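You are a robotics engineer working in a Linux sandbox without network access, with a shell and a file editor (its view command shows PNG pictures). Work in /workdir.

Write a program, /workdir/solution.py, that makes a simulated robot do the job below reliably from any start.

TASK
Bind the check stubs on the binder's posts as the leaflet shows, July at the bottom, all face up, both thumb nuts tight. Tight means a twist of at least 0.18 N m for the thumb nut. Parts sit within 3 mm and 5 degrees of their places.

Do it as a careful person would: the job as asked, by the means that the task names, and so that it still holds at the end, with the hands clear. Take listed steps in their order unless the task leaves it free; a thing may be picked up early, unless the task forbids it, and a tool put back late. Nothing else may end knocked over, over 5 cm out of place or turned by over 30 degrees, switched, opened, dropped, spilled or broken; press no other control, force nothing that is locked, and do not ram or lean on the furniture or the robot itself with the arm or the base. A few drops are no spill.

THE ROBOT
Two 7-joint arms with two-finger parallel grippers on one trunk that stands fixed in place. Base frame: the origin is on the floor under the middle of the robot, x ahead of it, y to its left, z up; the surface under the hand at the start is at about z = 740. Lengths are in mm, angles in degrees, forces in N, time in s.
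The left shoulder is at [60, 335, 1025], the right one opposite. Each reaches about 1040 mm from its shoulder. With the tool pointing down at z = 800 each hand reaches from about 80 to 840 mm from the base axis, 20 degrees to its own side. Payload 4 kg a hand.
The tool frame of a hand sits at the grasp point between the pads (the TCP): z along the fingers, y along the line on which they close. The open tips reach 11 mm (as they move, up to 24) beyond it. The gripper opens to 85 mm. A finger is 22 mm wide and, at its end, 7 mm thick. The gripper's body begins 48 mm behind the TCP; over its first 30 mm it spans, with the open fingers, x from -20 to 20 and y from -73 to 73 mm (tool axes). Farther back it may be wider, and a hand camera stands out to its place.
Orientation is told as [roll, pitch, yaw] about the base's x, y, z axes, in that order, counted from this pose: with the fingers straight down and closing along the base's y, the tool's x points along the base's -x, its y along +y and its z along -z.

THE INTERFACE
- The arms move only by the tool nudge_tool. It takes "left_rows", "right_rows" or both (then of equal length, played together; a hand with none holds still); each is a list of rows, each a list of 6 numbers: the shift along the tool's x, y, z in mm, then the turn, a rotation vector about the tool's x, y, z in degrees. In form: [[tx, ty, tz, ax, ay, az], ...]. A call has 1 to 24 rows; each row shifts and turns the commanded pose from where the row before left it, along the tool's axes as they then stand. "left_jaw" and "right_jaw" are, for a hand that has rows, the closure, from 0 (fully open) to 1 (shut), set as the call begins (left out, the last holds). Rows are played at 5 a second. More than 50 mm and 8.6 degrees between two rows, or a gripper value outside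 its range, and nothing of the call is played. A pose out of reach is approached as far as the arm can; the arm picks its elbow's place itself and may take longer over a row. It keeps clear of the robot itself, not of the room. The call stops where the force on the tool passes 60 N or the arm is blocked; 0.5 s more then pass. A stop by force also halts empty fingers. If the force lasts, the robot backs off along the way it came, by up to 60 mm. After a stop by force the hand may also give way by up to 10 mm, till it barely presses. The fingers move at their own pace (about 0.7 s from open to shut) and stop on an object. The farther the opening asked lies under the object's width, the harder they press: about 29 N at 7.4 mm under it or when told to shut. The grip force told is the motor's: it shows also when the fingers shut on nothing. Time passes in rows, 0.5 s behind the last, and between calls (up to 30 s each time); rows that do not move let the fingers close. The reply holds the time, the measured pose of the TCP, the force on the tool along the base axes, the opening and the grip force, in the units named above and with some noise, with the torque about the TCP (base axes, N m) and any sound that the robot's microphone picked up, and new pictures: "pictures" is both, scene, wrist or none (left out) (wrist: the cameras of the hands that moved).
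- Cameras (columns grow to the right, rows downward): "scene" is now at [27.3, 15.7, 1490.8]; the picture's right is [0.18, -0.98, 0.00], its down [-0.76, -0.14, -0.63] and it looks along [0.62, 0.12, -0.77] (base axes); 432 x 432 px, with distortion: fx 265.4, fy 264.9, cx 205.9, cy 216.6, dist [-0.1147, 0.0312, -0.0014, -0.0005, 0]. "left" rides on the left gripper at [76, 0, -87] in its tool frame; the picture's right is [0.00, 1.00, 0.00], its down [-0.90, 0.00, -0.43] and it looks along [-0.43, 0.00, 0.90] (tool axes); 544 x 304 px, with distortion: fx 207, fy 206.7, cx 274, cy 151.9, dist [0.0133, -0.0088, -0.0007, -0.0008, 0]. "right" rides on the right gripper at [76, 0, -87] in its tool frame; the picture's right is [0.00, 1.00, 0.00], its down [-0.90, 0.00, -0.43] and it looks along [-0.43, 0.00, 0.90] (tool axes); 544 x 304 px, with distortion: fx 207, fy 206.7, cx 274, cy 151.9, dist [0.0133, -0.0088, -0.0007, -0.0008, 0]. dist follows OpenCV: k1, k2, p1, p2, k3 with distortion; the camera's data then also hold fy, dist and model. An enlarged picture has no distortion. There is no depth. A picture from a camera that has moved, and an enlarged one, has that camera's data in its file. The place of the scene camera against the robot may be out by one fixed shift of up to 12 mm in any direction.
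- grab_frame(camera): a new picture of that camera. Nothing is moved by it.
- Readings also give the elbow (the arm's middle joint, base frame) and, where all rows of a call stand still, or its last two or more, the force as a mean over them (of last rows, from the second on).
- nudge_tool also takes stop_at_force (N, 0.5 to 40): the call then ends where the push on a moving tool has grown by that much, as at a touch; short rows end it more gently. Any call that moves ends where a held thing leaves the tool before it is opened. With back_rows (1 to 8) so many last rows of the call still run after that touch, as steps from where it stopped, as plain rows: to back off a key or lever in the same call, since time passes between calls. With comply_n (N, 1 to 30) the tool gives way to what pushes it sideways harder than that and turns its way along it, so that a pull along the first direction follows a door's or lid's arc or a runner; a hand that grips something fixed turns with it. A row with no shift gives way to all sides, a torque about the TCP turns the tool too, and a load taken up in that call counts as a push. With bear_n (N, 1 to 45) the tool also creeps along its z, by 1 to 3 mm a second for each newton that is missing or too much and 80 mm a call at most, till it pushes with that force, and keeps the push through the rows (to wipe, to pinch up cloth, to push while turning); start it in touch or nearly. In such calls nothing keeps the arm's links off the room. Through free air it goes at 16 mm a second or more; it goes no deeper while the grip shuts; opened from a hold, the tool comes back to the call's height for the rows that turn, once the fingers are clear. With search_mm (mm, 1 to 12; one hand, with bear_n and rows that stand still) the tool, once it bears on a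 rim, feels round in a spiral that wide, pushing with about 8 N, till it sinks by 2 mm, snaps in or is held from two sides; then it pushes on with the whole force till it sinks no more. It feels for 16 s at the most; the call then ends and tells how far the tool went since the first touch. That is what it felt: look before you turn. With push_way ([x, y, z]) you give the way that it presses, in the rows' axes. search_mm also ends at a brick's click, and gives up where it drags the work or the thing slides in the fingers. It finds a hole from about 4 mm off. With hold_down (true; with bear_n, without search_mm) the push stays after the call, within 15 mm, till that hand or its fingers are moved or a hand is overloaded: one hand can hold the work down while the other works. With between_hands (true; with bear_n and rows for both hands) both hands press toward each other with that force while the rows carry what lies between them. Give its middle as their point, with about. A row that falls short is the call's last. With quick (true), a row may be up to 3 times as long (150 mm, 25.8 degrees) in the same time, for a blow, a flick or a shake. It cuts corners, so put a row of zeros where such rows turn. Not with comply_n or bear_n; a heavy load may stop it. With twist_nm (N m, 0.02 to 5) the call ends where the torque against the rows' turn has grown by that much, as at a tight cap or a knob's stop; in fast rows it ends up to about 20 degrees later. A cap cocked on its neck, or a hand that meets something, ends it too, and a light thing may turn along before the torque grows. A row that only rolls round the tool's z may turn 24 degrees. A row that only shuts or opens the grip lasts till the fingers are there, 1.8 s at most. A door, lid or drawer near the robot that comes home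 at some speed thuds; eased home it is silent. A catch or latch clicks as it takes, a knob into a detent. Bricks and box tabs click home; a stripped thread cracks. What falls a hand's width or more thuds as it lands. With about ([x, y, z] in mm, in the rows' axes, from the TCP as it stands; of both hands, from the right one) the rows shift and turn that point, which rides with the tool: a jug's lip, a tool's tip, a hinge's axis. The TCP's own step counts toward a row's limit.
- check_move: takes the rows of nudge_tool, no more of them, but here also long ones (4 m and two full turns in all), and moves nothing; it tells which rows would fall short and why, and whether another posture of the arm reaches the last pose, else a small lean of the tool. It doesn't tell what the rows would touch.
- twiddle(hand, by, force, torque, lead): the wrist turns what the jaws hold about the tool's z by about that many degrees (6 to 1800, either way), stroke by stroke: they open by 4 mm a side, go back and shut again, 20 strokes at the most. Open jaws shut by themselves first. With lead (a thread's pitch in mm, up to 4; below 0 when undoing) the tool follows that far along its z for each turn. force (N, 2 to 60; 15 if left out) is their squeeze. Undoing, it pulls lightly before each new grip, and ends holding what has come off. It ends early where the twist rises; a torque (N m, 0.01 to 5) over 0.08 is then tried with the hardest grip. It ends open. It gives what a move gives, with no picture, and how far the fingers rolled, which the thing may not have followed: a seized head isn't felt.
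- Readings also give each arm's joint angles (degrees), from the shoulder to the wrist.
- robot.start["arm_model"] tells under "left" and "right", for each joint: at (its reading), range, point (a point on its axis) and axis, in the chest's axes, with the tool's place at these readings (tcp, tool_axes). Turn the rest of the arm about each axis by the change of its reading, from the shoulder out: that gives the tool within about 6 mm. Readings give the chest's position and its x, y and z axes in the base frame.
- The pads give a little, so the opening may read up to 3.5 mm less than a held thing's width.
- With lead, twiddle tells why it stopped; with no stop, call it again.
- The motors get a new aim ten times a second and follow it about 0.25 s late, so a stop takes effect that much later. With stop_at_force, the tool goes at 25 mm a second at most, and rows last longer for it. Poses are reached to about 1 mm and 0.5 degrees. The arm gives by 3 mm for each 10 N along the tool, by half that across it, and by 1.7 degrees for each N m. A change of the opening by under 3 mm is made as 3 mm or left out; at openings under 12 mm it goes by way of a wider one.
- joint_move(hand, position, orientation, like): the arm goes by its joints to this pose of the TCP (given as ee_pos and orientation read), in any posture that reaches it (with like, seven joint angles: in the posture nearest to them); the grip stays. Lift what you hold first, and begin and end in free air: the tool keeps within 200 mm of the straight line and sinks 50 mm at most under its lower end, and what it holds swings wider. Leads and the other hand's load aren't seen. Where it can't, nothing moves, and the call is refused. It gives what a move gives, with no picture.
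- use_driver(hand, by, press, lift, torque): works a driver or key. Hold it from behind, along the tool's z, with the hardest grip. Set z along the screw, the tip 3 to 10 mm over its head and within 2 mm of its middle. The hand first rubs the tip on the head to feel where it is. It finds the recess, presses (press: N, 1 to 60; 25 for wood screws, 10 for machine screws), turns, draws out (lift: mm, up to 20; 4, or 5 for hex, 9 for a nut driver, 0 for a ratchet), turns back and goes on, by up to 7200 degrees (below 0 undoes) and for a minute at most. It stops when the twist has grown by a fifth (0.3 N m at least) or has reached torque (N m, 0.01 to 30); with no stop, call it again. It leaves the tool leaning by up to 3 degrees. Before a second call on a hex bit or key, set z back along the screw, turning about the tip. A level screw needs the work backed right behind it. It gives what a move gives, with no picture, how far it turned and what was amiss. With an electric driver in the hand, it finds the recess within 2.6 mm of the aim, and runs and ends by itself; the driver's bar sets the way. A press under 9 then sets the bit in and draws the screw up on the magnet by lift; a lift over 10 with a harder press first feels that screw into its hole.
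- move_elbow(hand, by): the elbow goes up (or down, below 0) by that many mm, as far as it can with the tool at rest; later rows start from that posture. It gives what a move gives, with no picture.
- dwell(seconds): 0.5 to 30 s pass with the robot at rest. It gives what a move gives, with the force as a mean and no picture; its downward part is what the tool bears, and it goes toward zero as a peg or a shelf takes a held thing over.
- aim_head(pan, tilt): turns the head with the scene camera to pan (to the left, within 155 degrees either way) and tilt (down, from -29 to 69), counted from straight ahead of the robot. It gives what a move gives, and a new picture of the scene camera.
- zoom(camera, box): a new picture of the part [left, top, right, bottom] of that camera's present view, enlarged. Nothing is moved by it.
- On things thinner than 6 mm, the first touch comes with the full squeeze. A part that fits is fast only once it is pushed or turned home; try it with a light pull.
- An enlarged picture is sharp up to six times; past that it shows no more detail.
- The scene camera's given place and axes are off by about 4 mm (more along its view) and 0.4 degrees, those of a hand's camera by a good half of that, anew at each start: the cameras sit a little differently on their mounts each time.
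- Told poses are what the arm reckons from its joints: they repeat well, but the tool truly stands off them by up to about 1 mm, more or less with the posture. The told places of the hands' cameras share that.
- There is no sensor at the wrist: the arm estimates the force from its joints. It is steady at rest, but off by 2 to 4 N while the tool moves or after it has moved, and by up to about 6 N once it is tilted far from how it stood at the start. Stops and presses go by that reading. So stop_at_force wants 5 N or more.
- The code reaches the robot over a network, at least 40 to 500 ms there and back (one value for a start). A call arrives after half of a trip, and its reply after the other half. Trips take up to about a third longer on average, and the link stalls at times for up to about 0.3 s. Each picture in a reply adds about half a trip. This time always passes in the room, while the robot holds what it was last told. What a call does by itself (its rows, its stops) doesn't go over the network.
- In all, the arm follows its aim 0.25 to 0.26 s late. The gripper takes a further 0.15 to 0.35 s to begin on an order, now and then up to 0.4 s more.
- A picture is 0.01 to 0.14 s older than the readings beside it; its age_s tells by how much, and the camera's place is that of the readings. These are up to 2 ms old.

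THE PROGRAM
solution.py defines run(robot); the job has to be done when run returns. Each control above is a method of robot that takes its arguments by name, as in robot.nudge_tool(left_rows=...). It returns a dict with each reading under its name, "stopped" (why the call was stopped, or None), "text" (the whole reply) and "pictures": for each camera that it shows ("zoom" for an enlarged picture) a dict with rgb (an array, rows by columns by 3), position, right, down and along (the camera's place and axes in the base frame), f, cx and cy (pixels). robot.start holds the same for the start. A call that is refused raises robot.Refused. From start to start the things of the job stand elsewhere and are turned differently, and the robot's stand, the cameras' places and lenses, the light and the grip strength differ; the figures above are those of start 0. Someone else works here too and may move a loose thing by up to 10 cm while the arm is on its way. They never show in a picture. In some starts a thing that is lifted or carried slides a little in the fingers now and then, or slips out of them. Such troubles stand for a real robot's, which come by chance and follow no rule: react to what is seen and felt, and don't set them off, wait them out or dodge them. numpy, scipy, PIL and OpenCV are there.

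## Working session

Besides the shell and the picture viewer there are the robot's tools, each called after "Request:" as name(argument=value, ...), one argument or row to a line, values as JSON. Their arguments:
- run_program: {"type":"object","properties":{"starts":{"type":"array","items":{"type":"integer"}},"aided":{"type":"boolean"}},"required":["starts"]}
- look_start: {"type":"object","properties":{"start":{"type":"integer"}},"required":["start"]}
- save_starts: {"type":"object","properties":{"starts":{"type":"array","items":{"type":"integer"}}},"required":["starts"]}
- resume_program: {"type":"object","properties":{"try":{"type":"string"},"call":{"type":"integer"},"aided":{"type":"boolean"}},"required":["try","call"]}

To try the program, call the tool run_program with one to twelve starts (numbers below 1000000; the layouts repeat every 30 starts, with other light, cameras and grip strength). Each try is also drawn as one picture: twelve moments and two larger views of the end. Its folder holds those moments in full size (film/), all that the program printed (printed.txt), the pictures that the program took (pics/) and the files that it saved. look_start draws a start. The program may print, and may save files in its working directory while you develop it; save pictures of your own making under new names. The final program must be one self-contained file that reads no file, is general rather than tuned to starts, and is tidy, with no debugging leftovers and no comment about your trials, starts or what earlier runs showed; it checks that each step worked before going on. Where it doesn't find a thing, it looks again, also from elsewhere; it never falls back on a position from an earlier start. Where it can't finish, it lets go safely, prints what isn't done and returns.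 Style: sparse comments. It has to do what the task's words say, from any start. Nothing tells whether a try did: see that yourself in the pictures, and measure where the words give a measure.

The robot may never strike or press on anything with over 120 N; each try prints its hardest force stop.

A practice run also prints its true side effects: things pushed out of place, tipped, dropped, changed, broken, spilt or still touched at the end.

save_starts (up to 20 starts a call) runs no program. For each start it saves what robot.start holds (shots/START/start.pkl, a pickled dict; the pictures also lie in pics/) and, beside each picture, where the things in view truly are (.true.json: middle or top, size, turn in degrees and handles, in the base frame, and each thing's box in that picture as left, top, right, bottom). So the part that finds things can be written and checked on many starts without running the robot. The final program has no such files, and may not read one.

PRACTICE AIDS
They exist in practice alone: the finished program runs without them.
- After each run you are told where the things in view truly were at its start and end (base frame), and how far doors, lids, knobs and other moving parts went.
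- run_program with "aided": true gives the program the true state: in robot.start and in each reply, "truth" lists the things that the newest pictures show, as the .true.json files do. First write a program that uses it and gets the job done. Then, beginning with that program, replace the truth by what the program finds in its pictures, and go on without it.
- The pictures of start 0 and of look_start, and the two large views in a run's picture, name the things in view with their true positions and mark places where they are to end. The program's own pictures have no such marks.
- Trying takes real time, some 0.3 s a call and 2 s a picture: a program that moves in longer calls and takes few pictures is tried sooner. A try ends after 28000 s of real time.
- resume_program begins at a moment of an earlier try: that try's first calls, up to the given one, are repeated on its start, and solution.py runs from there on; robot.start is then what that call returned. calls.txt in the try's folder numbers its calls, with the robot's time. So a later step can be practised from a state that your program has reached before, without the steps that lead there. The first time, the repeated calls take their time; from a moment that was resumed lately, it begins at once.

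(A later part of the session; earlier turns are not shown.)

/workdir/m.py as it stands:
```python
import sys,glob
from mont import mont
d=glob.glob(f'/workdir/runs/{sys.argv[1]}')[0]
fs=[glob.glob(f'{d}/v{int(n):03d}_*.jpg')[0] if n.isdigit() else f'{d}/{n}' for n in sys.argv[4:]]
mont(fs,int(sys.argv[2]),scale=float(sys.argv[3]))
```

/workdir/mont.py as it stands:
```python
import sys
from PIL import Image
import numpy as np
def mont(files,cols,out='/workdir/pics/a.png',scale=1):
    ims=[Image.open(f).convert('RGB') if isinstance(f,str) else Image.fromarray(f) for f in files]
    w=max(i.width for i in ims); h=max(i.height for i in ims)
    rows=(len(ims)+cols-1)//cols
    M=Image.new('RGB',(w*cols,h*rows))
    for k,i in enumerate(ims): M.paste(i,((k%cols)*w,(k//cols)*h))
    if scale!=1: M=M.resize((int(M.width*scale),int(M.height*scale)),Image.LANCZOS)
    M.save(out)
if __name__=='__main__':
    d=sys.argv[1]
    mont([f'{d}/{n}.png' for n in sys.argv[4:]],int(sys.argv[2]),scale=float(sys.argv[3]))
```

Request:
run_program(
  starts=[108,109,110,111,112,113,114,115,116,117,118,119],
  aided=true,
)

```text
start 108: the program ran to its end; ended at 1345 s after 762 calls; force stops 0; side effects: none; picture: runs/041_start108/film.png
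truly, at the start (base frame, mm): binder back middle [665.0, -1.0, 790.0], turned -74.0 degrees; july stub bundle middle [607.0, -358.0, 757.0], turned -93.0 degrees; august stub bundle middle [528.0, 350.0, 757.0], turned -90.0 degrees; september stub bundle middle [527.0, -197.0, 757.0], turned -97.0 degrees; third quarter divider middle [620.0, 190.0, 753.0], turned -87.0 degrees; october stub bundle middle [620.0, 350.0, 757.0], turned -89.0 degrees; november stub bundle middle [515.0, -350.0, 757.0], turned -96.0 degrees; december stub bundle middle [528.0, 196.0, 757.0], turned -93.0 degrees; fourth quarter divider middle [619.0, -210.0, 753.0], turned -93.0 degrees; binder cover middle [712.0, 350.0, 754.0], turned -90.0 degrees; post washer middle [829.0, 258.0, 743.0], turned -89.0 degrees; post washer middle [723.0, 182.0, 747.0], turned 158.0 degrees; thumb nut middle [707.0, -196.0, 751.0], turned 72.0 degrees; thumb nut middle [669.0, -328.0, 751.0], turned -169.0 degrees; right stub tray middle [612.0, -284.0, 746.0], turned -95.0 degrees; left stub tray middle [620.0, 270.0, 746.0], turned -90.0 degrees
truly, at the end (base frame, mm): binder back middle [667.0, -3.0, 790.0], turned -77.0 degrees; july stub bundle middle [667.0, -3.0, 753.0], turned -77.0 degrees; august stub bundle middle [667.0, -3.0, 764.0], turned -77.0 degrees; september stub bundle middle [667.0, -3.0, 775.0], turned -77.0 degrees; third quarter divider middle [668.0, -9.0, 781.0], turned -77.0 degrees; october stub bundle middle [666.0, -3.0, 788.0], turned -77.0 degrees; november stub bundle middle [667.0, -3.0, 799.0], turned -77.0 degrees; december stub bundle middle [667.0, -3.0, 810.0], turned -77.0 degrees; binder cover middle [667.0, -4.0, 819.0], turned -77.0 degrees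; post washer middle [692.0, -38.0, 824.0], turned -134.0 degrees; post washer middle [673.0, 39.0, 824.0], turned 137.0 degrees; thumb nut middle [674.0, 40.0, 834.0], turned -36.0 degrees; thumb nut middle [692.0, -38.0, 834.0], turned 43.0 degrees; right stub tray middle [612.0, -284.0, 746.0], turned -95.0 degrees; left stub tray middle [618.0, 271.0, 746.0], turned -90.0 degrees
Trying again: the July stubs slipped out
Trying again: stopped in row 5 (right hand): the held thing left the tool; the commanded pose is now the measured one
Trying again: no grip on the washer
Trying again: stopped in row 6 (right hand): the held thing left the tool; the commanded pose is now the measured one

start 109: the program ran to its end; ended at 1153 s after 633 calls; force stops 0; side effects: none; picture: runs/041_start109/film.png
truly, at the start (base frame, mm): binder back middle [417.0, 53.0, 790.0], turned 3.0 degrees; july stub bundle middle [413.0, -317.0, 757.0], turned -85.0 degrees; august stub bundle middle [329.0, 399.0, 757.0], turned -91.0 degrees; september stub bundle middle [312.0, -168.0, 757.0], turned -89.0 degrees; third quarter divider middle [419.0, 238.0, 753.0], turned -88.0 degrees; october stub bundle middle [421.0, 398.0, 757.0], turned -90.0 degrees; november stub bundle middle [322.0, -322.0, 757.0], turned -88.0 degrees; december stub bundle middle [326.0, 245.0, 757.0], turned -94.0 degrees; fourth quarter divider middle [405.0, -169.0, 753.0], turned -85.0 degrees; binder cover middle [513.0, 396.0, 754.0], turned -91.0 degrees; post washer middle [548.0, 276.0, 747.0], turned -79.0 degrees; post washer middle [518.0, 181.0, 747.0], turned 103.0 degrees; thumb nut middle [527.0, -141.0, 751.0], turned -102.0 degrees; thumb nut middle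 [510.0, -234.0, 751.0], turned -42.0 degrees; right stub tray middle [409.0, -243.0, 746.0], turned -87.0 degrees; left stub tray middle [420.0, 318.0, 746.0], turned -91.0 degrees
truly, at the end (base frame, mm): binder back middle [419.0, 54.0, 790.0], turned 1.0 degrees; july stub bundle middle [419.0, 54.0, 753.0], turned 2.0 degrees; august stub bundle middle [420.0, 54.0, 764.0], turned 2.0 degrees; september stub bundle middle [420.0, 54.0, 775.0], turned 2.0 degrees; third quarter divider middle [425.0, 55.0, 781.0], turned 1.0 degrees; october stub bundle middle [419.0, 54.0, 788.0], turned 1.0 degrees; november stub bundle middle [419.0, 54.0, 799.0], turned 2.0 degrees; december stub bundle middle [419.0, 55.0, 810.0], turned 2.0 degrees; fourth quarter divider middle [425.0, 54.0, 816.0], turned 2.0 degrees; binder cover middle [419.0, 54.0, 819.0], turned 2.0 degrees; post washer middle [459.0, 71.0, 824.0], turned -108.0 degrees; post washer middle [379.0, 69.0, 824.0], turned 74.0 degrees; thumb nut middle [379.0, 69.0, 834.0], turned -167.0 degrees; thumb nut middle [459.0, 72.0, 834.0], turned -171.0 degrees; left stub tray middle [420.0, 318.0, 746.0], turned -91.0 degrees; right stub tray middle [409.0, -243.0, 746.0], turned -87.0 degrees

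start 110: the program ran to its end; ended at 1414 s after 809 calls; force stops 0; side effects: none; picture: runs/041_start110/film.png
truly, at the start (base frame, mm): binder back middle [524.0, 24.0, 790.0], turned -7.0 degrees; july stub bundle middle [524.0, -314.0, 757.0], turned -85.0 degrees; august stub bundle middle [445.0, 421.0, 757.0], turned -97.0 degrees; september stub bundle middle [425.0, -164.0, 757.0], turned -89.0 degrees; third quarter divider middle [517.0, 251.0, 753.0], turned -94.0 degrees; october stub bundle middle [537.0, 410.0, 757.0], turned -96.0 degrees; november stub bundle middle [432.0, -318.0, 757.0], turned -88.0 degrees; december stub bundle middle [426.0, 268.0, 757.0], turned -100.0 degrees; fourth quarter divider middle [518.0, -166.0, 753.0], turned -85.0 degrees; binder cover middle [628.0, 398.0, 754.0], turned -97.0 degrees; post washer middle [631.0, 310.0, 747.0], turned -111.0 degrees; post washer middle [650.0, 249.0, 747.0], turned 160.0 degrees; thumb nut middle [611.0, -124.0, 751.0], turned 142.0 degrees; thumb nut middle [612.0, -228.0, 751.0], turned 108.0 degrees; right stub tray middle [521.0, -240.0, 746.0], turned -87.0 degrees; left stub tray middle [527.0, 330.0, 746.0], turned -97.0 degrees
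truly, at the end (base frame, mm): binder back middle [524.0, 26.0, 790.0], turned -9.0 degrees; july stub bundle middle [523.0, 26.0, 753.0], turned -8.0 degrees; august stub bundle middle [525.0, 26.0, 764.0], turned -8.0 degrees; september stub bundle middle [523.0, 26.0, 775.0], turned -9.0 degrees; third quarter divider middle [530.0, 26.0, 781.0], turned -9.0 degrees; october stub bundle middle [524.0, 26.0, 788.0], turned -8.0 degrees; november stub bundle middle [524.0, 26.0, 799.0], turned -8.0 degrees; december stub bundle middle [524.0, 26.0, 810.0], turned -8.0 degrees; fourth quarter divider middle [529.0, 25.0, 816.0], turned -9.0 degrees; binder cover middle [524.0, 26.0, 819.0], turned -9.0 degrees; post washer middle [565.0, 36.0, 824.0], turned -133.0 degrees; post washer middle [486.0, 48.0, 824.0], turned 128.0 degrees; thumb nut middle [566.0, 36.0, 834.0], turned 22.0 degrees; thumb nut middle [487.0, 48.0, 834.0], turned 39.0 degrees; left stub tray middle [527.0, 330.0, 746.0], turned -97.0 degrees; right stub tray middle [521.0, -240.0, 746.0], turned -87.0 degrees

start 111: the program ran to its end; ended at 1364 s after 756 calls; force stops 0; side effects: none; picture: runs/041_start111/film.png
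truly, at the start (base frame, mm): binder back middle [618.0, 6.0, 790.0], turned -92.0 degrees; july stub bundle middle [585.0, -354.0, 757.0], turned -80.0 degrees; august stub bundle middle [468.0, 342.0, 757.0], turned -89.0 degrees; september stub bundle middle [473.0, -214.0, 757.0], turned -84.0 degrees; third quarter divider middle [563.0, 184.0, 753.0], turned -86.0 degrees; october stub bundle middle [560.0, 344.0, 757.0], turned -88.0 degrees; november stub bundle middle [494.0, -366.0, 757.0], turned -83.0 degrees; december stub bundle middle [471.0, 188.0, 757.0], turned -92.0 degrees; fourth quarter divider middle [566.0, -207.0, 753.0], turned -80.0 degrees; binder cover middle [652.0, 345.0, 754.0], turned -89.0 degrees; post washer middle [652.0, 126.0, 747.0], turned -60.0 degrees; post washer middle [664.0, 250.0, 747.0], turned -58.0 degrees; thumb nut middle [697.0, -190.0, 751.0], turned 70.0 degrees; thumb nut middle [680.0, -240.0, 751.0], turned 85.0 degrees; left stub tray middle [561.0, 264.0, 746.0], turned -89.0 degrees; right stub tray middle [575.0, -281.0, 746.0], turned -82.0 degrees
truly, at the end (base frame, mm): binder back middle [621.0, 6.0, 790.0], turned -95.0 degrees; july stub bundle middle [621.0, 6.0, 753.0], turned -94.0 degrees; august stub bundle middle [620.0, 6.0, 764.0], turned -95.0 degrees; september stub bundle middle [620.0, 5.0, 775.0], turned -95.0 degrees; third quarter divider middle [621.0, 0.0, 781.0], turned -95.0 degrees; october stub bundle middle [620.0, 6.0, 788.0], turned -95.0 degrees; november stub bundle middle [620.0, 6.0, 799.0], turned -95.0 degrees; december stub bundle middle [620.0, 6.0, 810.0], turned -95.0 degrees; binder cover middle [621.0, 6.0, 819.0], turned -95.0 degrees; post washer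 middle [640.0, 45.0, 824.0], turned -65.0 degrees; post washer middle [633.0, -35.0, 824.0], turned -83.0 degrees; thumb nut middle [633.0, -35.0, 834.0], turned -44.0 degrees; thumb nut middle [640.0, 44.0, 834.0], turned 3.0 degrees; right stub tray middle [575.0, -281.0, 746.0], turned -82.0 degrees; left stub tray middle [561.0, 264.0, 746.0], turned -89.0 degrees

start 112: the program ran to its end; ended at 1193 s after 626 calls; force stops 0; side effects: none; picture: runs/041_start112/film.png
truly, at the start (base frame, mm): binder back middle [485.0, -91.0, 790.0], turned -86.0 degrees; july stub bundle middle [457.0, -431.0, 757.0], turned -93.0 degrees; august stub bundle middle [363.0, 261.0, 757.0], turned -95.0 degrees; september stub bundle middle [377.0, -270.0, 757.0], turned -97.0 degrees; third quarter divider middle [440.0, 94.0, 753.0], turned -92.0 degrees; october stub bundle middle [455.0, 253.0, 757.0], turned -94.0 degrees; november stub bundle middle [365.0, -423.0, 757.0], turned -96.0 degrees; december stub bundle middle [349.0, 108.0, 757.0], turned -98.0 degrees; fourth quarter divider middle [469.0, -283.0, 753.0], turned -93.0 degrees; binder cover middle [547.0, 244.0, 754.0], turned -95.0 degrees; post washer middle [637.0, 139.0, 743.0], turned -92.0 degrees; post washer middle [683.0, 191.0, 743.0], turned 45.0 degrees; thumb nut middle [595.0, -364.0, 751.0], turned -155.0 degrees; thumb nut middle [523.0, -486.0, 751.0], turned 116.0 degrees; right stub tray middle [463.0, -357.0, 746.0], turned -95.0 degrees; left stub tray middle [448.0, 173.0, 746.0], turned -95.0 degrees
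truly, at the end (base frame, mm): binder back middle [489.0, -90.0, 790.0], turned -89.0 degrees; july stub bundle middle [490.0, -90.0, 753.0], turned -89.0 degrees; august stub bundle middle [489.0, -90.0, 764.0], turned -89.0 degrees; september stub bundle middle [489.0, -91.0, 775.0], turned -88.0 degrees; third quarter divider middle [490.0, -96.0, 781.0], turned -89.0 degrees; october stub bundle middle [489.0, -90.0, 788.0], turned -89.0 degrees; november stub bundle middle [490.0, -89.0, 799.0], turned -89.0 degrees; december stub bundle middle [489.0, -91.0, 810.0], turned -89.0 degrees; fourth quarter divider middle [489.0, -96.0, 816.0], turned -90.0 degrees; binder cover middle [490.0, -90.0, 819.0], turned -89.0 degrees; post washer middle [504.0, -50.0, 824.0], turned -127.0 degrees; thumb nut middle [505.0, -50.0, 834.0], turned 98.0 degrees; thumb nut middle [506.0, -130.0, 834.0], turned -2.0 degrees; right stub tray middle [463.0, -357.0, 746.0], turned -95.0 degrees; left stub tray middle [448.0, 173.0, 746.0], turned -95.0 degrees
Trying again: the fourth quarter divider is not in place
Trying again: the cover is not in place

start 113: the program ran to its end; ended at 1397 s after 628 calls; force stops 0; side effects: none; picture: runs/041_start113/film.png
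truly, at the start (base frame, mm): binder back middle [528.0, -51.0, 790.0], turned -3.0 degrees; july stub bundle middle [520.0, -394.0, 757.0], turned -88.0 degrees; august stub bundle middle [415.0, 285.0, 757.0], turned -90.0 degrees; september stub bundle middle [428.0, -240.0, 757.0], turned -92.0 degrees; third quarter divider middle [507.0, 126.0, 753.0], turned -87.0 degrees; october stub bundle middle [507.0, 286.0, 757.0], turned -89.0 degrees; november stub bundle middle [428.0, -394.0, 757.0], turned -91.0 degrees; december stub bundle middle [415.0, 131.0, 757.0], turned -93.0 degrees; fourth quarter divider middle [520.0, -246.0, 753.0], turned -88.0 degrees; binder cover middle [599.0, 286.0, 754.0], turned -90.0 degrees; post washer middle [741.0, 255.0, 743.0], turned -26.0 degrees; post washer middle [635.0, 117.0, 747.0], turned -18.0 degrees; thumb nut middle [731.0, -295.0, 747.0], turned 161.0 degrees; thumb nut middle [603.0, -314.0, 751.0], turned -166.0 degrees; right stub tray middle [520.0, -320.0, 746.0], turned -90.0 degrees; left stub tray middle [507.0, 206.0, 746.0], turned -90.0 degrees
truly, at the end (base frame, mm): binder back middle [529.0, -52.0, 790.0], turned -5.0 degrees; july stub bundle middle [529.0, -52.0, 753.0], turned -5.0 degrees; august stub bundle middle [529.0, -52.0, 764.0], turned -5.0 degrees; september stub bundle middle [529.0, -53.0, 775.0], turned -5.0 degrees; third quarter divider middle [535.0, -52.0, 781.0], turned -5.0 degrees; october stub bundle middle [529.0, -52.0, 788.0], turned -5.0 degrees; november stub bundle middle [529.0, -52.0, 799.0], turned -5.0 degrees; december stub bundle middle [529.0, -52.0, 810.0], turned -5.0 degrees; fourth quarter divider middle [535.0, -52.0, 816.0], turned -5.0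 degrees; binder cover middle [529.0, -52.0, 819.0], turned -5.0 degrees; post washer middle [490.0, -33.0, 824.0], turned -53.0 degrees; thumb nut middle [570.0, -39.0, 834.0], turned 20.0 degrees; thumb nut middle [490.0, -32.0, 834.0], turned 114.0 degrees; right stub tray middle [520.0, -320.0, 746.0], turned -90.0 degrees; left stub tray middle [507.0, 206.0, 746.0], turned -90.0 degrees

start 114: the program ran to its end; ended at 1077 s after 618 calls; force stops 0; side effects: none; picture: runs/041_start114/film.png
truly, at the start (base frame, mm): binder back middle [420.0, -33.0, 790.0], turned -94.0 degrees; july stub bundle middle [420.0, -394.0, 757.0], turned -88.0 degrees; august stub bundle middle [328.0, 300.0, 757.0], turned -90.0 degrees; september stub bundle middle [328.0, -240.0, 757.0], turned -92.0 degrees; third quarter divider middle [420.0, 140.0, 753.0], turned -87.0 degrees; october stub bundle middle [420.0, 300.0, 757.0], turned -89.0 degrees; november stub bundle middle [328.0, -394.0, 757.0], turned -91.0 degrees; december stub bundle middle [328.0, 146.0, 757.0], turned -93.0 degrees; fourth quarter divider middle [420.0, -246.0, 753.0], turned -88.0 degrees; binder cover middle [512.0, 300.0, 754.0], turned -90.0 degrees; post washer middle [555.0, 198.0, 747.0], turned 94.0 degrees; post washer middle [623.0, 208.0, 743.0], turned 103.0 degrees; thumb nut middle [596.0, -269.0, 747.0], turned 71.0 degrees; thumb nut middle [496.0, -375.0, 751.0], turned 148.0 degrees; left stub tray middle [420.0, 220.0, 746.0], turned -90.0 degrees; right stub tray middle [420.0, -320.0, 746.0], turned -90.0 degrees
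truly, at the end (base frame, mm): binder back middle [423.0, -31.0, 790.0], turned -95.0 degrees; july stub bundle middle [423.0, -30.0, 753.0], turned -95.0 degrees; august stub bundle middle [423.0, -31.0, 764.0], turned -95.0 degrees; september stub bundle middle [423.0, -32.0, 775.0], turned -95.0 degrees; third quarter divider middle [423.0, -37.0, 781.0], turned -95.0 degrees; october stub bundle middle [423.0, -32.0, 788.0], turned -95.0 degrees; november stub bundle middle [423.0, -32.0, 799.0], turned -95.0 degrees; december stub bundle middle [422.0, -31.0, 810.0], turned -95.0 degrees; fourth quarter divider middle [422.0, -37.0, 816.0], turned -96.0 degrees; binder cover middle [422.0, -31.0, 819.0], turned -95.0 degrees; post washer middle [442.0, 7.0, 824.0], turned 73.0 degrees; post washer middle [435.0, -73.0, 824.0], turned 63.0 degrees; thumb nut middle [442.0, 7.0, 834.0], turned -5.0 degrees; thumb nut middle [435.0, -73.0, 834.0], turned 12.0 degrees; right stub tray middle [420.0, -320.0, 746.0], turned -90.0 degrees; left stub tray middle [420.0, 220.0, 746.0], turned -90.0 degrees

start 115: the program ran to its end; ended at 1208 s after 677 calls; force stops 0; side effects: none; picture: runs/041_start115/film.png
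truly, at the start (base frame, mm): binder back middle [581.0, -27.0, 790.0], turned -135.0 degrees; july stub bundle middle [570.0, -358.0, 757.0], turned -86.0 degrees; august stub bundle middle [479.0, 318.0, 757.0], turned -92.0 degrees; september stub bundle middle [472.0, -208.0, 757.0], turned -90.0 degrees; third quarter divider middle [566.0, 155.0, 753.0], turned -89.0 degrees; october stub bundle middle [571.0, 315.0, 757.0], turned -91.0 degrees; november stub bundle middle [478.0, -361.0, 757.0], turned -89.0 degrees; december stub bundle middle [474.0, 164.0, 757.0], turned -95.0 degrees; fourth quarter divider middle [565.0, -210.0, 753.0], turned -86.0 degrees; binder cover middle [663.0, 312.0, 754.0], turned -92.0 degrees; post washer middle [654.0, 235.0, 747.0], turned 69.0 degrees; post washer middle [729.0, 175.0, 743.0], turned -96.0 degrees; thumb nut middle [690.0, -181.0, 751.0], turned -55.0 degrees; thumb nut middle [649.0, -340.0, 751.0], turned 158.0 degrees; right stub tray middle [567.0, -284.0, 746.0], turned -88.0 degrees; left stub tray middle [568.0, 235.0, 746.0], turned -92.0 degrees
truly, at the end (base frame, mm): binder back middle [583.0, -27.0, 790.0], turned -137.0 degrees; july stub bundle middle [584.0, -27.0, 753.0], turned -137.0 degrees; august stub bundle middle [583.0, -26.0, 764.0], turned -137.0 degrees; september stub bundle middle [583.0, -27.0, 775.0], turned -137.0 degrees; third quarter divider middle [579.0, -30.0, 781.0], turned -137.0 degrees; october stub bundle middle [583.0, -27.0, 788.0], turned -137.0 degrees; november stub bundle middle [583.0, -26.0, 799.0], turned -137.0 degrees; december stub bundle middle [584.0, -26.0, 810.0], turned -137.0 degrees; binder cover middle [583.0, -27.0, 819.0], turned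 -137.0 degrees; post washer middle [624.0, -11.0, 824.0], turned 41.0 degrees; thumb nut middle [565.0, -66.0, 834.0], turned 173.0 degrees; thumb nut middle [624.0, -11.0, 834.0], turned 84.0 degrees; right stub tray middle [567.0, -284.0, 746.0], turned -88.0 degrees; left stub tray middle [568.0, 235.0, 746.0], turned -92.0 degrees
Trying again: stopped in row 5 (right hand): the held thing left the tool; the commanded pose is now the measured one
Trying again: the cover slipped out

start 116: the program ran to its end; ended at 1060 s after 605 calls; force stops 0; side effects: none; picture: runs/041_start116/film.png
truly, at the start (base frame, mm): binder back middle [504.0, 103.0, 790.0], turned -63.0 degrees; july stub bundle middle [495.0, -236.0, 757.0], turned -85.0 degrees; august stub bundle middle [428.0, 450.0, 757.0], turned -90.0 degrees; september stub bundle middle [394.0, -88.0, 757.0], turned -89.0 degrees; third quarter divider middle [520.0, 290.0, 753.0], turned -87.0 degrees; october stub bundle middle [520.0, 450.0, 757.0], turned -89.0 degrees; november stub bundle middle [403.0, -242.0, 757.0], turned -88.0 degrees; december stub bundle middle [428.0, 296.0, 757.0], turned -93.0 degrees; fourth quarter divider middle [487.0, -89.0, 753.0], turned -85.0 degrees; binder cover middle [612.0, 450.0, 754.0], turned -90.0 degrees; post washer middle [722.0, 409.0, 743.0], turned 10.0 degrees; post washer middle [745.0, 342.0, 743.0], turned -72.0 degrees; thumb nut middle [610.0, -130.0, 751.0], turned 65.0 degrees; thumb nut middle [589.0, -263.0, 751.0], turned -66.0 degrees; right stub tray middle [491.0, -163.0, 746.0], turned -87.0 degrees; left stub tray middle [520.0, 370.0, 746.0], turned -90.0 degrees
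truly, at the end (base frame, mm): binder back middle [506.0, 104.0, 790.0], turned -65.0 degrees; july stub bundle middle [506.0, 103.0, 753.0], turned -65.0 degrees; august stub bundle middle [506.0, 104.0, 764.0], turned -66.0 degrees; september stub bundle middle [506.0, 103.0, 775.0], turned -65.0 degrees; third quarter divider middle [509.0, 98.0, 781.0], turned -65.0 degrees; october stub bundle middle [506.0, 103.0, 788.0], turned -65.0 degrees; november stub bundle middle [507.0, 103.0, 799.0], turned -65.0 degrees; december stub bundle middle [505.0, 104.0, 810.0], turned -65.0 degrees; fourth quarter divider middle [508.0, 98.0, 816.0], turned -65.0 degrees; binder cover middle [505.0, 103.0, 819.0], turned -65.0 degrees; post washer middle [503.0, 147.0, 824.0], turned -15.0 degrees; post washer middle [537.0, 74.0, 824.0], turned -119.0 degrees; thumb nut middle [537.0, 74.0, 834.0], turned -34.0 degrees; thumb nut middle [504.0, 147.0, 834.0], turned -138.0 degrees; left stub tray middle [520.0, 370.0, 746.0], turned -90.0 degrees; right stub tray middle [491.0, -163.0, 746.0], turned -87.0 degrees
Trying again: stopped in row 6 (left hand): the held thing left the tool; the commanded pose is now the measured one

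start 117: the program ran to its end; ended at 1154 s after 644 calls; force stops 0; side effects: none; picture: runs/041_start117/film.png
truly, at the start (base frame, mm): binder back middle [493.0, 54.0, 790.0], turned 147.0 degrees; july stub bundle middle [477.0, -295.0, 757.0], turned -82.0 degrees; august stub bundle middle [381.0, 385.0, 757.0], turned -87.0 degrees; september stub bundle middle [369.0, -152.0, 757.0], turned -86.0 degrees; third quarter divider middle [481.0, 229.0, 753.0], turned -84.0 degrees; october stub bundle middle [473.0, 389.0, 757.0], turned -86.0 degrees; november stub bundle middle [386.0, -305.0, 757.0], turned -85.0 degrees; december stub bundle middle [388.0, 231.0, 757.0], turned -90.0 degrees; fourth quarter divider middle [461.0, -148.0, 753.0], turned -82.0 degrees; binder cover middle [565.0, 393.0, 754.0], turned -87.0 degrees; post washer middle [600.0, 310.0, 747.0], turned 174.0 degrees; post washer middle [615.0, 259.0, 747.0], turned 165.0 degrees; thumb nut middle [559.0, -167.0, 751.0], turned -73.0 degrees; thumb nut middle [579.0, -230.0, 751.0], turned 123.0 degrees; right stub tray middle [469.0, -221.0, 746.0], turned -84.0 degrees; left stub tray middle [477.0, 309.0, 746.0], turned -87.0 degrees
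truly, at the end (base frame, mm): binder back middle [495.0, 53.0, 790.0], turned 145.0 degrees; july stub bundle middle [495.0, 54.0, 753.0], turned 146.0 degrees; august stub bundle middle [495.0, 53.0, 764.0], turned 146.0 degrees; september stub bundle middle [495.0, 54.0, 775.0], turned 145.0 degrees; third quarter divider middle [490.0, 57.0, 781.0], turned 145.0 degrees; october stub bundle middle [495.0, 53.0, 788.0], turned 145.0 degrees; november stub bundle middle [495.0, 53.0, 799.0], turned 145.0 degrees; december stub bundle middle [495.0, 53.0, 810.0], turned 145.0 degrees; fourth quarter divider middle [490.0, 57.0, 816.0], turned 145.0 degrees; binder cover middle [495.0, 53.0, 819.0], turned 145.0 degrees; post washer middle [519.0, 18.0, 824.0], turned 153.0 degrees; post washer middle [453.0, 63.0, 824.0], turned 130.0 degrees; thumb nut middle [518.0, 17.0, 834.0], turned -152.0 degrees; thumb nut middle [453.0, 63.0, 834.0], turned 17.0 degrees; left stub tray middle [477.0, 309.0, 746.0], turned -87.0 degrees; right stub tray middle [469.0, -221.0, 746.0], turned -84.0 degrees

start 118: the program ran to its end; ended at 1570 s after 902 calls; force stops 0; side effects: none; picture: runs/041_start118/film.png
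truly, at the start (base frame, mm): binder back middle [487.0, 10.0, 790.0], turned 76.0 degrees; july stub bundle middle [470.0, -365.0, 757.0], turned -85.0 degrees; august stub bundle middle [378.0, 350.0, 757.0], turned -90.0 degrees; september stub bundle middle [370.0, -216.0, 757.0], turned -89.0 degrees; third quarter divider middle [470.0, 190.0, 753.0], turned -87.0 degrees; october stub bundle middle [470.0, 350.0, 757.0], turned -89.0 degrees; november stub bundle middle [378.0, -370.0, 757.0], turned -88.0 degrees; december stub bundle middle [378.0, 196.0, 757.0], turned -93.0 degrees; fourth quarter divider middle [463.0, -218.0, 753.0], turned -85.0 degrees; binder cover middle [562.0, 350.0, 754.0], turned -90.0 degrees; post washer middle [606.0, 340.0, 747.0], turned -114.0 degrees; post washer middle [640.0, 246.0, 743.0], turned -92.0 degrees; thumb nut middle [549.0, -159.0, 751.0], turned 162.0 degrees; thumb nut middle [535.0, -304.0, 751.0], turned -130.0 degrees; left stub tray middle [470.0, 270.0, 746.0], turned -90.0 degrees; binder leaflet middle [770.0, 81.0, 873.0], turned -89.0 degrees
truly, at the end (base frame, mm): binder back middle [486.0, 9.0, 790.0], turned 77.0 degrees; july stub bundle middle [486.0, 9.0, 753.0], turned 77.0 degrees; august stub bundle middle [486.0, 9.0, 764.0], turned 76.0 degrees; september stub bundle middle [486.0, 10.0, 775.0], turned 77.0 degrees; october stub bundle middle [486.0, 10.0, 788.0], turned 77.0 degrees; november stub bundle middle [486.0, 10.0, 799.0], turned 77.0 degrees; december stub bundle middle [486.0, 10.0, 810.0], turned 77.0 degrees; fourth quarter divider middle [488.0, 15.0, 816.0], turned 76.0 degrees; binder cover middle [485.0, 9.0, 819.0], turned 76.0 degrees; post washer middle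 [461.0, -26.0, 824.0], turned -127.0 degrees; thumb nut middle [479.0, 52.0, 834.0], turned 55.0 degrees; thumb nut middle [461.0, -26.0, 834.0], turned 173.0 degrees; right stub tray middle [466.0, -291.0, 746.0], turned -87.0 degrees; left stub tray middle [470.0, 270.0, 746.0], turned -90.0 degrees
Trying again: the July stubs slipped out
Trying again: stopped in row 9 (left hand): the held thing left the tool; the commanded pose is now the measured one
Trying again: stopped in row 19 (right hand): the held thing left the tool; the commanded pose is now the measured one
Trying again: stopped in row 13 (left hand): the held thing left the tool; the commanded pose is now the measured one
Trying again: stopped in row 8 (left hand): the held thing left the tool; the commanded pose is now the measured one
Trying again: there was no room to take the December stubs
Trying again: the cover sits badly in the jaws

start 119: the program ran to its end; ended at 1272 s after 748 calls; force stops 0; side effects: none; picture: runs/041_start119/film.png
truly, at the start (base frame, mm): binder back middle [551.0, -110.0, 790.0], turned 78.0 degrees; july stub bundle middle [520.0, -444.0, 757.0], turned -88.0 degrees; august stub bundle middle [426.0, 222.0, 757.0], turned -89.0 degrees; september stub bundle middle [428.0, -290.0, 757.0], turned -92.0 degrees; third quarter divider middle [521.0, 64.0, 753.0], turned -86.0 degrees; october stub bundle middle [518.0, 224.0, 757.0], turned -88.0 degrees; november stub bundle middle [428.0, -444.0, 757.0], turned -91.0 degrees; december stub bundle middle [429.0, 68.0, 757.0], turned -92.0 degrees; fourth quarter divider middle [520.0, -296.0, 753.0], turned -88.0 degrees; binder cover middle [610.0, 225.0, 754.0], turned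 -89.0 degrees; post washer middle [636.0, 87.0, 747.0], turned 138.0 degrees; post washer middle [824.0, 121.0, 743.0], turned 36.0 degrees; thumb nut middle [607.0, -334.0, 751.0], turned 105.0 degrees; thumb nut middle [640.0, -470.0, 751.0], turned -6.0 degrees; right stub tray middle [520.0, -370.0, 746.0], turned -90.0 degrees; left stub tray middle [519.0, 144.0, 746.0], turned -89.0 degrees
truly, at the end (base frame, mm): binder back middle [552.0, -108.0, 790.0], turned 76.0 degrees; july stub bundle middle [552.0, -108.0, 753.0], turned 76.0 degrees; august stub bundle middle [552.0, -108.0, 764.0], turned 76.0 degrees; september stub bundle middle [553.0, -107.0, 775.0], turned 76.0 degrees; third quarter divider middle [553.0, -102.0, 781.0], turned 76.0 degrees; october stub bundle middle [552.0, -107.0, 788.0], turned 76.0 degrees; november stub bundle middle [553.0, -107.0, 799.0], turned 76.0 degrees; december stub bundle middle [552.0, -108.0, 810.0], turned 75.0 degrees; fourth quarter divider middle [553.0, -102.0, 816.0], turned 76.0 degrees; binder cover middle [552.0, -108.0, 819.0], turned 76.0 degrees; post washer middle [527.0, -143.0, 824.0], turned 110.0 degrees; post washer middle [546.0, -65.0, 824.0], turned 1.0 degrees; thumb nut middle [526.0, -143.0, 834.0], turned 34.0 degrees; thumb nut middle [546.0, -65.0, 834.0], turned -112.0 degrees; right stub tray middle [520.0, -370.0, 746.0], turned -90.0 degrees
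```

```bash
cd /workdir; grep -n -B14 -A5 "not in place" runs/041_start112/log.txt | grep -v locate | cut -c1-170; grep -n -B8 -A3 "sits badly" runs/041_start118/log.txt | cut -c1-170; grep -n -B8 -A2 "no grip on the washer" runs/041_start108/log.txt | grep -v "locate\|looks" | cut -c1-170
```

```text
154- 377.9 down -0.96 [0.00 0.00 -0.60] - 
155- 381.6 shut 54.1 18.2 [-0.30 0.50 1.10] 
156- 387.6 tip [500.8 -51.2 840.0 -86.4 0.00] 0.78 v079
157- 387.6 tip [505.3 -131.1 840.0 -86.4 0.00] 0.86 v080
158- 387.6 held [0.37 1.15 -1.18 0.00 0.34 -0.80] [0.98] v081
159- 390.8 held [0.29 0.05 -0.23 0.00 0.37 0.01] [0.97] v082
160- 390.8 miss 0.67 
161- 393.3 held [0.15 0.02 0.36 -0.00 0.25 -0.05] [0.96] v083
162- 393.3 enter 0.40 4.75 [0.08 0.05 -4.75 0.00 -0.00 0.07] [-0.40 -0.40 0.40] 
163- 395.4 low 6.76 [-1.50 -1.60 4.20] 54.1 - 
164- 400.0 seated [0.06 0.18 1.67 0.00 0.00 0.48] 0.63 [142.1 147.4 139.9] 0.25 0.67 v084
165- 402.1 tip [500.6 -51.1 840.0 -86.7 0.00] 0.90 v085
166- 402.1 tip [505.0 -130.9 840.0 -86.7 0.00] 0.92 v086
167- 409.2 press 3.48 [1.00 0.80 0.90] 
168: 410.8 PRINT Trying again: the fourth quarter divider is not in place 
169- 410.8 TROUBLE   TRUE [485.0 -98.0 817.0 -87.0 0]
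170- 415.4 seated [0.22 0.20 0.42 0.00 0.00 0.59] 0.99 [150.6 154.2 145.3] 0.26 0.67 v087
172- 422.4 colour [83.5 40.7 40.7] 0.24 0.24 
173- 422.4 far cover [546.3 243.2 756.4 -95.3 1.00] v088
--
179- 441.8 tip [499.0 -51.7 840.0 -86.9 0.00] 0.64 v090
180- 441.8 tip [504.3 -131.2 840.0 -86.9 0.00] 0.79 v091
181- 441.8 held [-0.44 0.73 -0.82 0.00 0.03 -0.06] [0.87] v092
182- 445.0 held [-0.61 -0.70 0.02 -0.00 -0.47 0.07] [0.85] v093
183- 445.0 miss 0.43 
184- 447.5 held [-0.11 0.06 -0.29 0.00 -0.43 -0.11] [0.90] v094
185- 447.5 enter 0.29 5.60 [-0.44 0.44 -5.60 0.00 0.00 -0.16] [0.00 -2.20 0.30] 
186- 449.5 low 5.30 [0.30 -1.80 0.00] 55.9 - 
187- 453.6 seated [0.71 0.25 1.24 0.00 0.00 0.34] 0.72 [76.5 38.2 37.4] 0.25 0.92 v095
188- 455.7 tip [498.7 -51.5 840.0 -86.2 0.00] 0.91 v096
189- 455.7 tip [503.7 -131.0 840.0 -86.2 0.00] 0.72 v097
190- 462.5 missed [503.2 -91.1 844.9 93.6 0.00] 137.5 [0.57 0.53 -5.18 0.10 -0.00 -0.16]  | left joints allow a turn about the tool's z of: [160.0, -240.0]
191- 462.5 press 4.18 [-1.10 1.90 7.10] 
192- 463.8 missed [502.7 -91.7 890.0 93.8 0.10] 137.7 [-0.07 -0.40 4.00 -0.10 -0.20 0.50]  | left joints allow a turn about the tool's z of: [160.0, -240.0]
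193: 463.8 PRINT Trying again: the cover is not in place 
194- 463.8 TROUBLE   TRUE [486.0 -92.0 824.0 -86.0 3]
195- 473.9 seated [0.26 0.42 1.11 0.00 0.00 0.82] 0.35 [65.1 34.3 32.5] 0.26 0.89 v098
196- 476.0 tip [500.6 -51.4 840.0 -86.4 0.00] 0.87 v099
197- 476.0 tip [505.0 -131.1 840.0 -86.4 0.00] 0.90 v100
198- 478.5 seated [0.55 0.42 0.73 0.00 0.00 0.14] 0.62 [75.6 41.2 39.2] 0.23 0.87 v101
312- 825.4 colour [87.5 49.2 59.9] 0.15 0.15 
313-   0.0 locate 1.60 [561.2 350.2 755.1 -89.9 0.37] 1.00 
314- 832.9 near [561.2 350.2 755.1 -89.9 0.37] v138
315- 838.2 down -2.18 [1.30 0.50 0.50] - 
316- 841.6 shut 56.1 17.5 [1.10 1.20 1.10] 
317- 853.0 tip [460.8 -24.6 840.0 76.0 0.00] 0.65 v139
318- 853.0 tip [480.0 53.0 840.0 76.0 0.00] 0.64 v140
319- 853.0 held [-3.55 -1.07 -6.23 0.06 12.9 0.56] [0.34 0.50] v141
320: 853.0 PRINT Trying again: the cover sits badly in the jaws 
321- 853.0 TROUBLE   TRUE [539.0 32.0 863.0 76.0 11] [539.0 33.0 863.0 76.0 11]
322- 861.0 set down [463.6 196.6 756.0 93.2 0.00] [465.2 182.6 777.0 92.9 0.40] [0.60 0.60 0.30] 
323- 864.7 seated [0.99 0.66 1.92 0.00 0.00 0.43] 0.37 [138.7 149.6 162.9] 0.64 0.21 v142
247- 549.7 near [828.6 257.8 747.8 0.02 1.83] v114
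248- 554.9 down -1.30 [1.10 -0.40 4.60] stopped in row 11 (left hand): the force on the tool changed by as much as was asked; the  
249- 558.3 shut 0.00 23.8 [0.90 -0.40 7.70] 
250: 558.3 PRINT Trying again: no grip on the washer 
251- 558.3 TROUBLE   TRUE [670.0 42.0 825.0 140.0 0] [833.0 258.0 743.0 -85.0 0]
252- 559.5 missed [820.7 257.2 890.0 -175.8 18.0] 190.1 [-0.00 -0.00 0.00 -0.00 -0.00 -0.00]  | left joints allow a turn about the tool's z of: [210.0, -170.0] | stopped 
```

```bash
cd /workdir && sed -n 198,225p runs/041_start112/log.txt | grep -v "locate\|looks" | cut -c1-170; python3 m.py 041_start112 3 0.9 84 87 95 98 101 102
```

```text
 478.5 seated [0.55 0.42 0.73 0.00 0.00 0.14] 0.62 [75.6 41.2 39.2] 0.23 0.87 v101
 482.4 survey [0 0 0 0 0 0 0 0 1] v102
 497.2 colour [136.0 75.6 72.7] 0.17 0.17 
 497.2 far cover [486.3 -92.3 825.0 -86.4 3.38] v103
 497.2 colour [136.0 75.6 72.7] 0.17 0.17 
 500.9 near [487.3 -92.8 823.9 -86.3 3.93] v104
 506.8 down -1.76 [0.10 0.00 -0.40] - 
 510.3 shut 55.9 17.5 [-0.70 0.30 -0.70] 
 519.8 set down [464.3 -277.3 756.0 -93.0 0.00] [464.2 -282.3 770.3 -93.3 15.2] [-0.10 0.40 1.60] 
 522.1 colour [81.1 42.1 39.9] 0.25 0.25 
 522.1 far cover [465.3 -277.3 754.4 -93.7 0.76] v105
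 522.1 colour [81.1 42.1 39.9] 0.25 0.25 
 525.1 near [464.9 -276.9 755.8 -93.5 0.47] v106
 531.0 down -0.48 [0.50 -0.80 0.80] - 
 534.5 shut 55.9 17.9 [0.80 0.10 1.30] 
 540.5 tip [500.7 -51.3 840.0 -86.8 0.00] 0.85 v107
 540.5 tip [505.1 -131.2 840.0 -86.8 0.00] 0.89 v108
 540.5 held [0.79 1.24 -0.86 0.00 0.04 -0.32] [0.88] v109
 543.6 held [0.01 0.30 0.43 -0.00 0.20 0.04] [0.91] v110
 543.6 miss 0.29 
 546.3 held [0.06 -0.09 0.18 0.00 0.15 -0.08] [0.89] v111
 546.3 enter 0.18 4.98 [0.17 0.54 -4.98 0.00 0.00 0.24] [-0.10 -1.70 -1.00] 
 548.4 low 4.92 [-0.10 -0.90 -0.80] 55.9 - 
 552.5 seated [0.19 0.36 0.69 0.00 0.00 0.23] 0.98 [70.5 36.7 34.8] 0.25 0.90 v112
```

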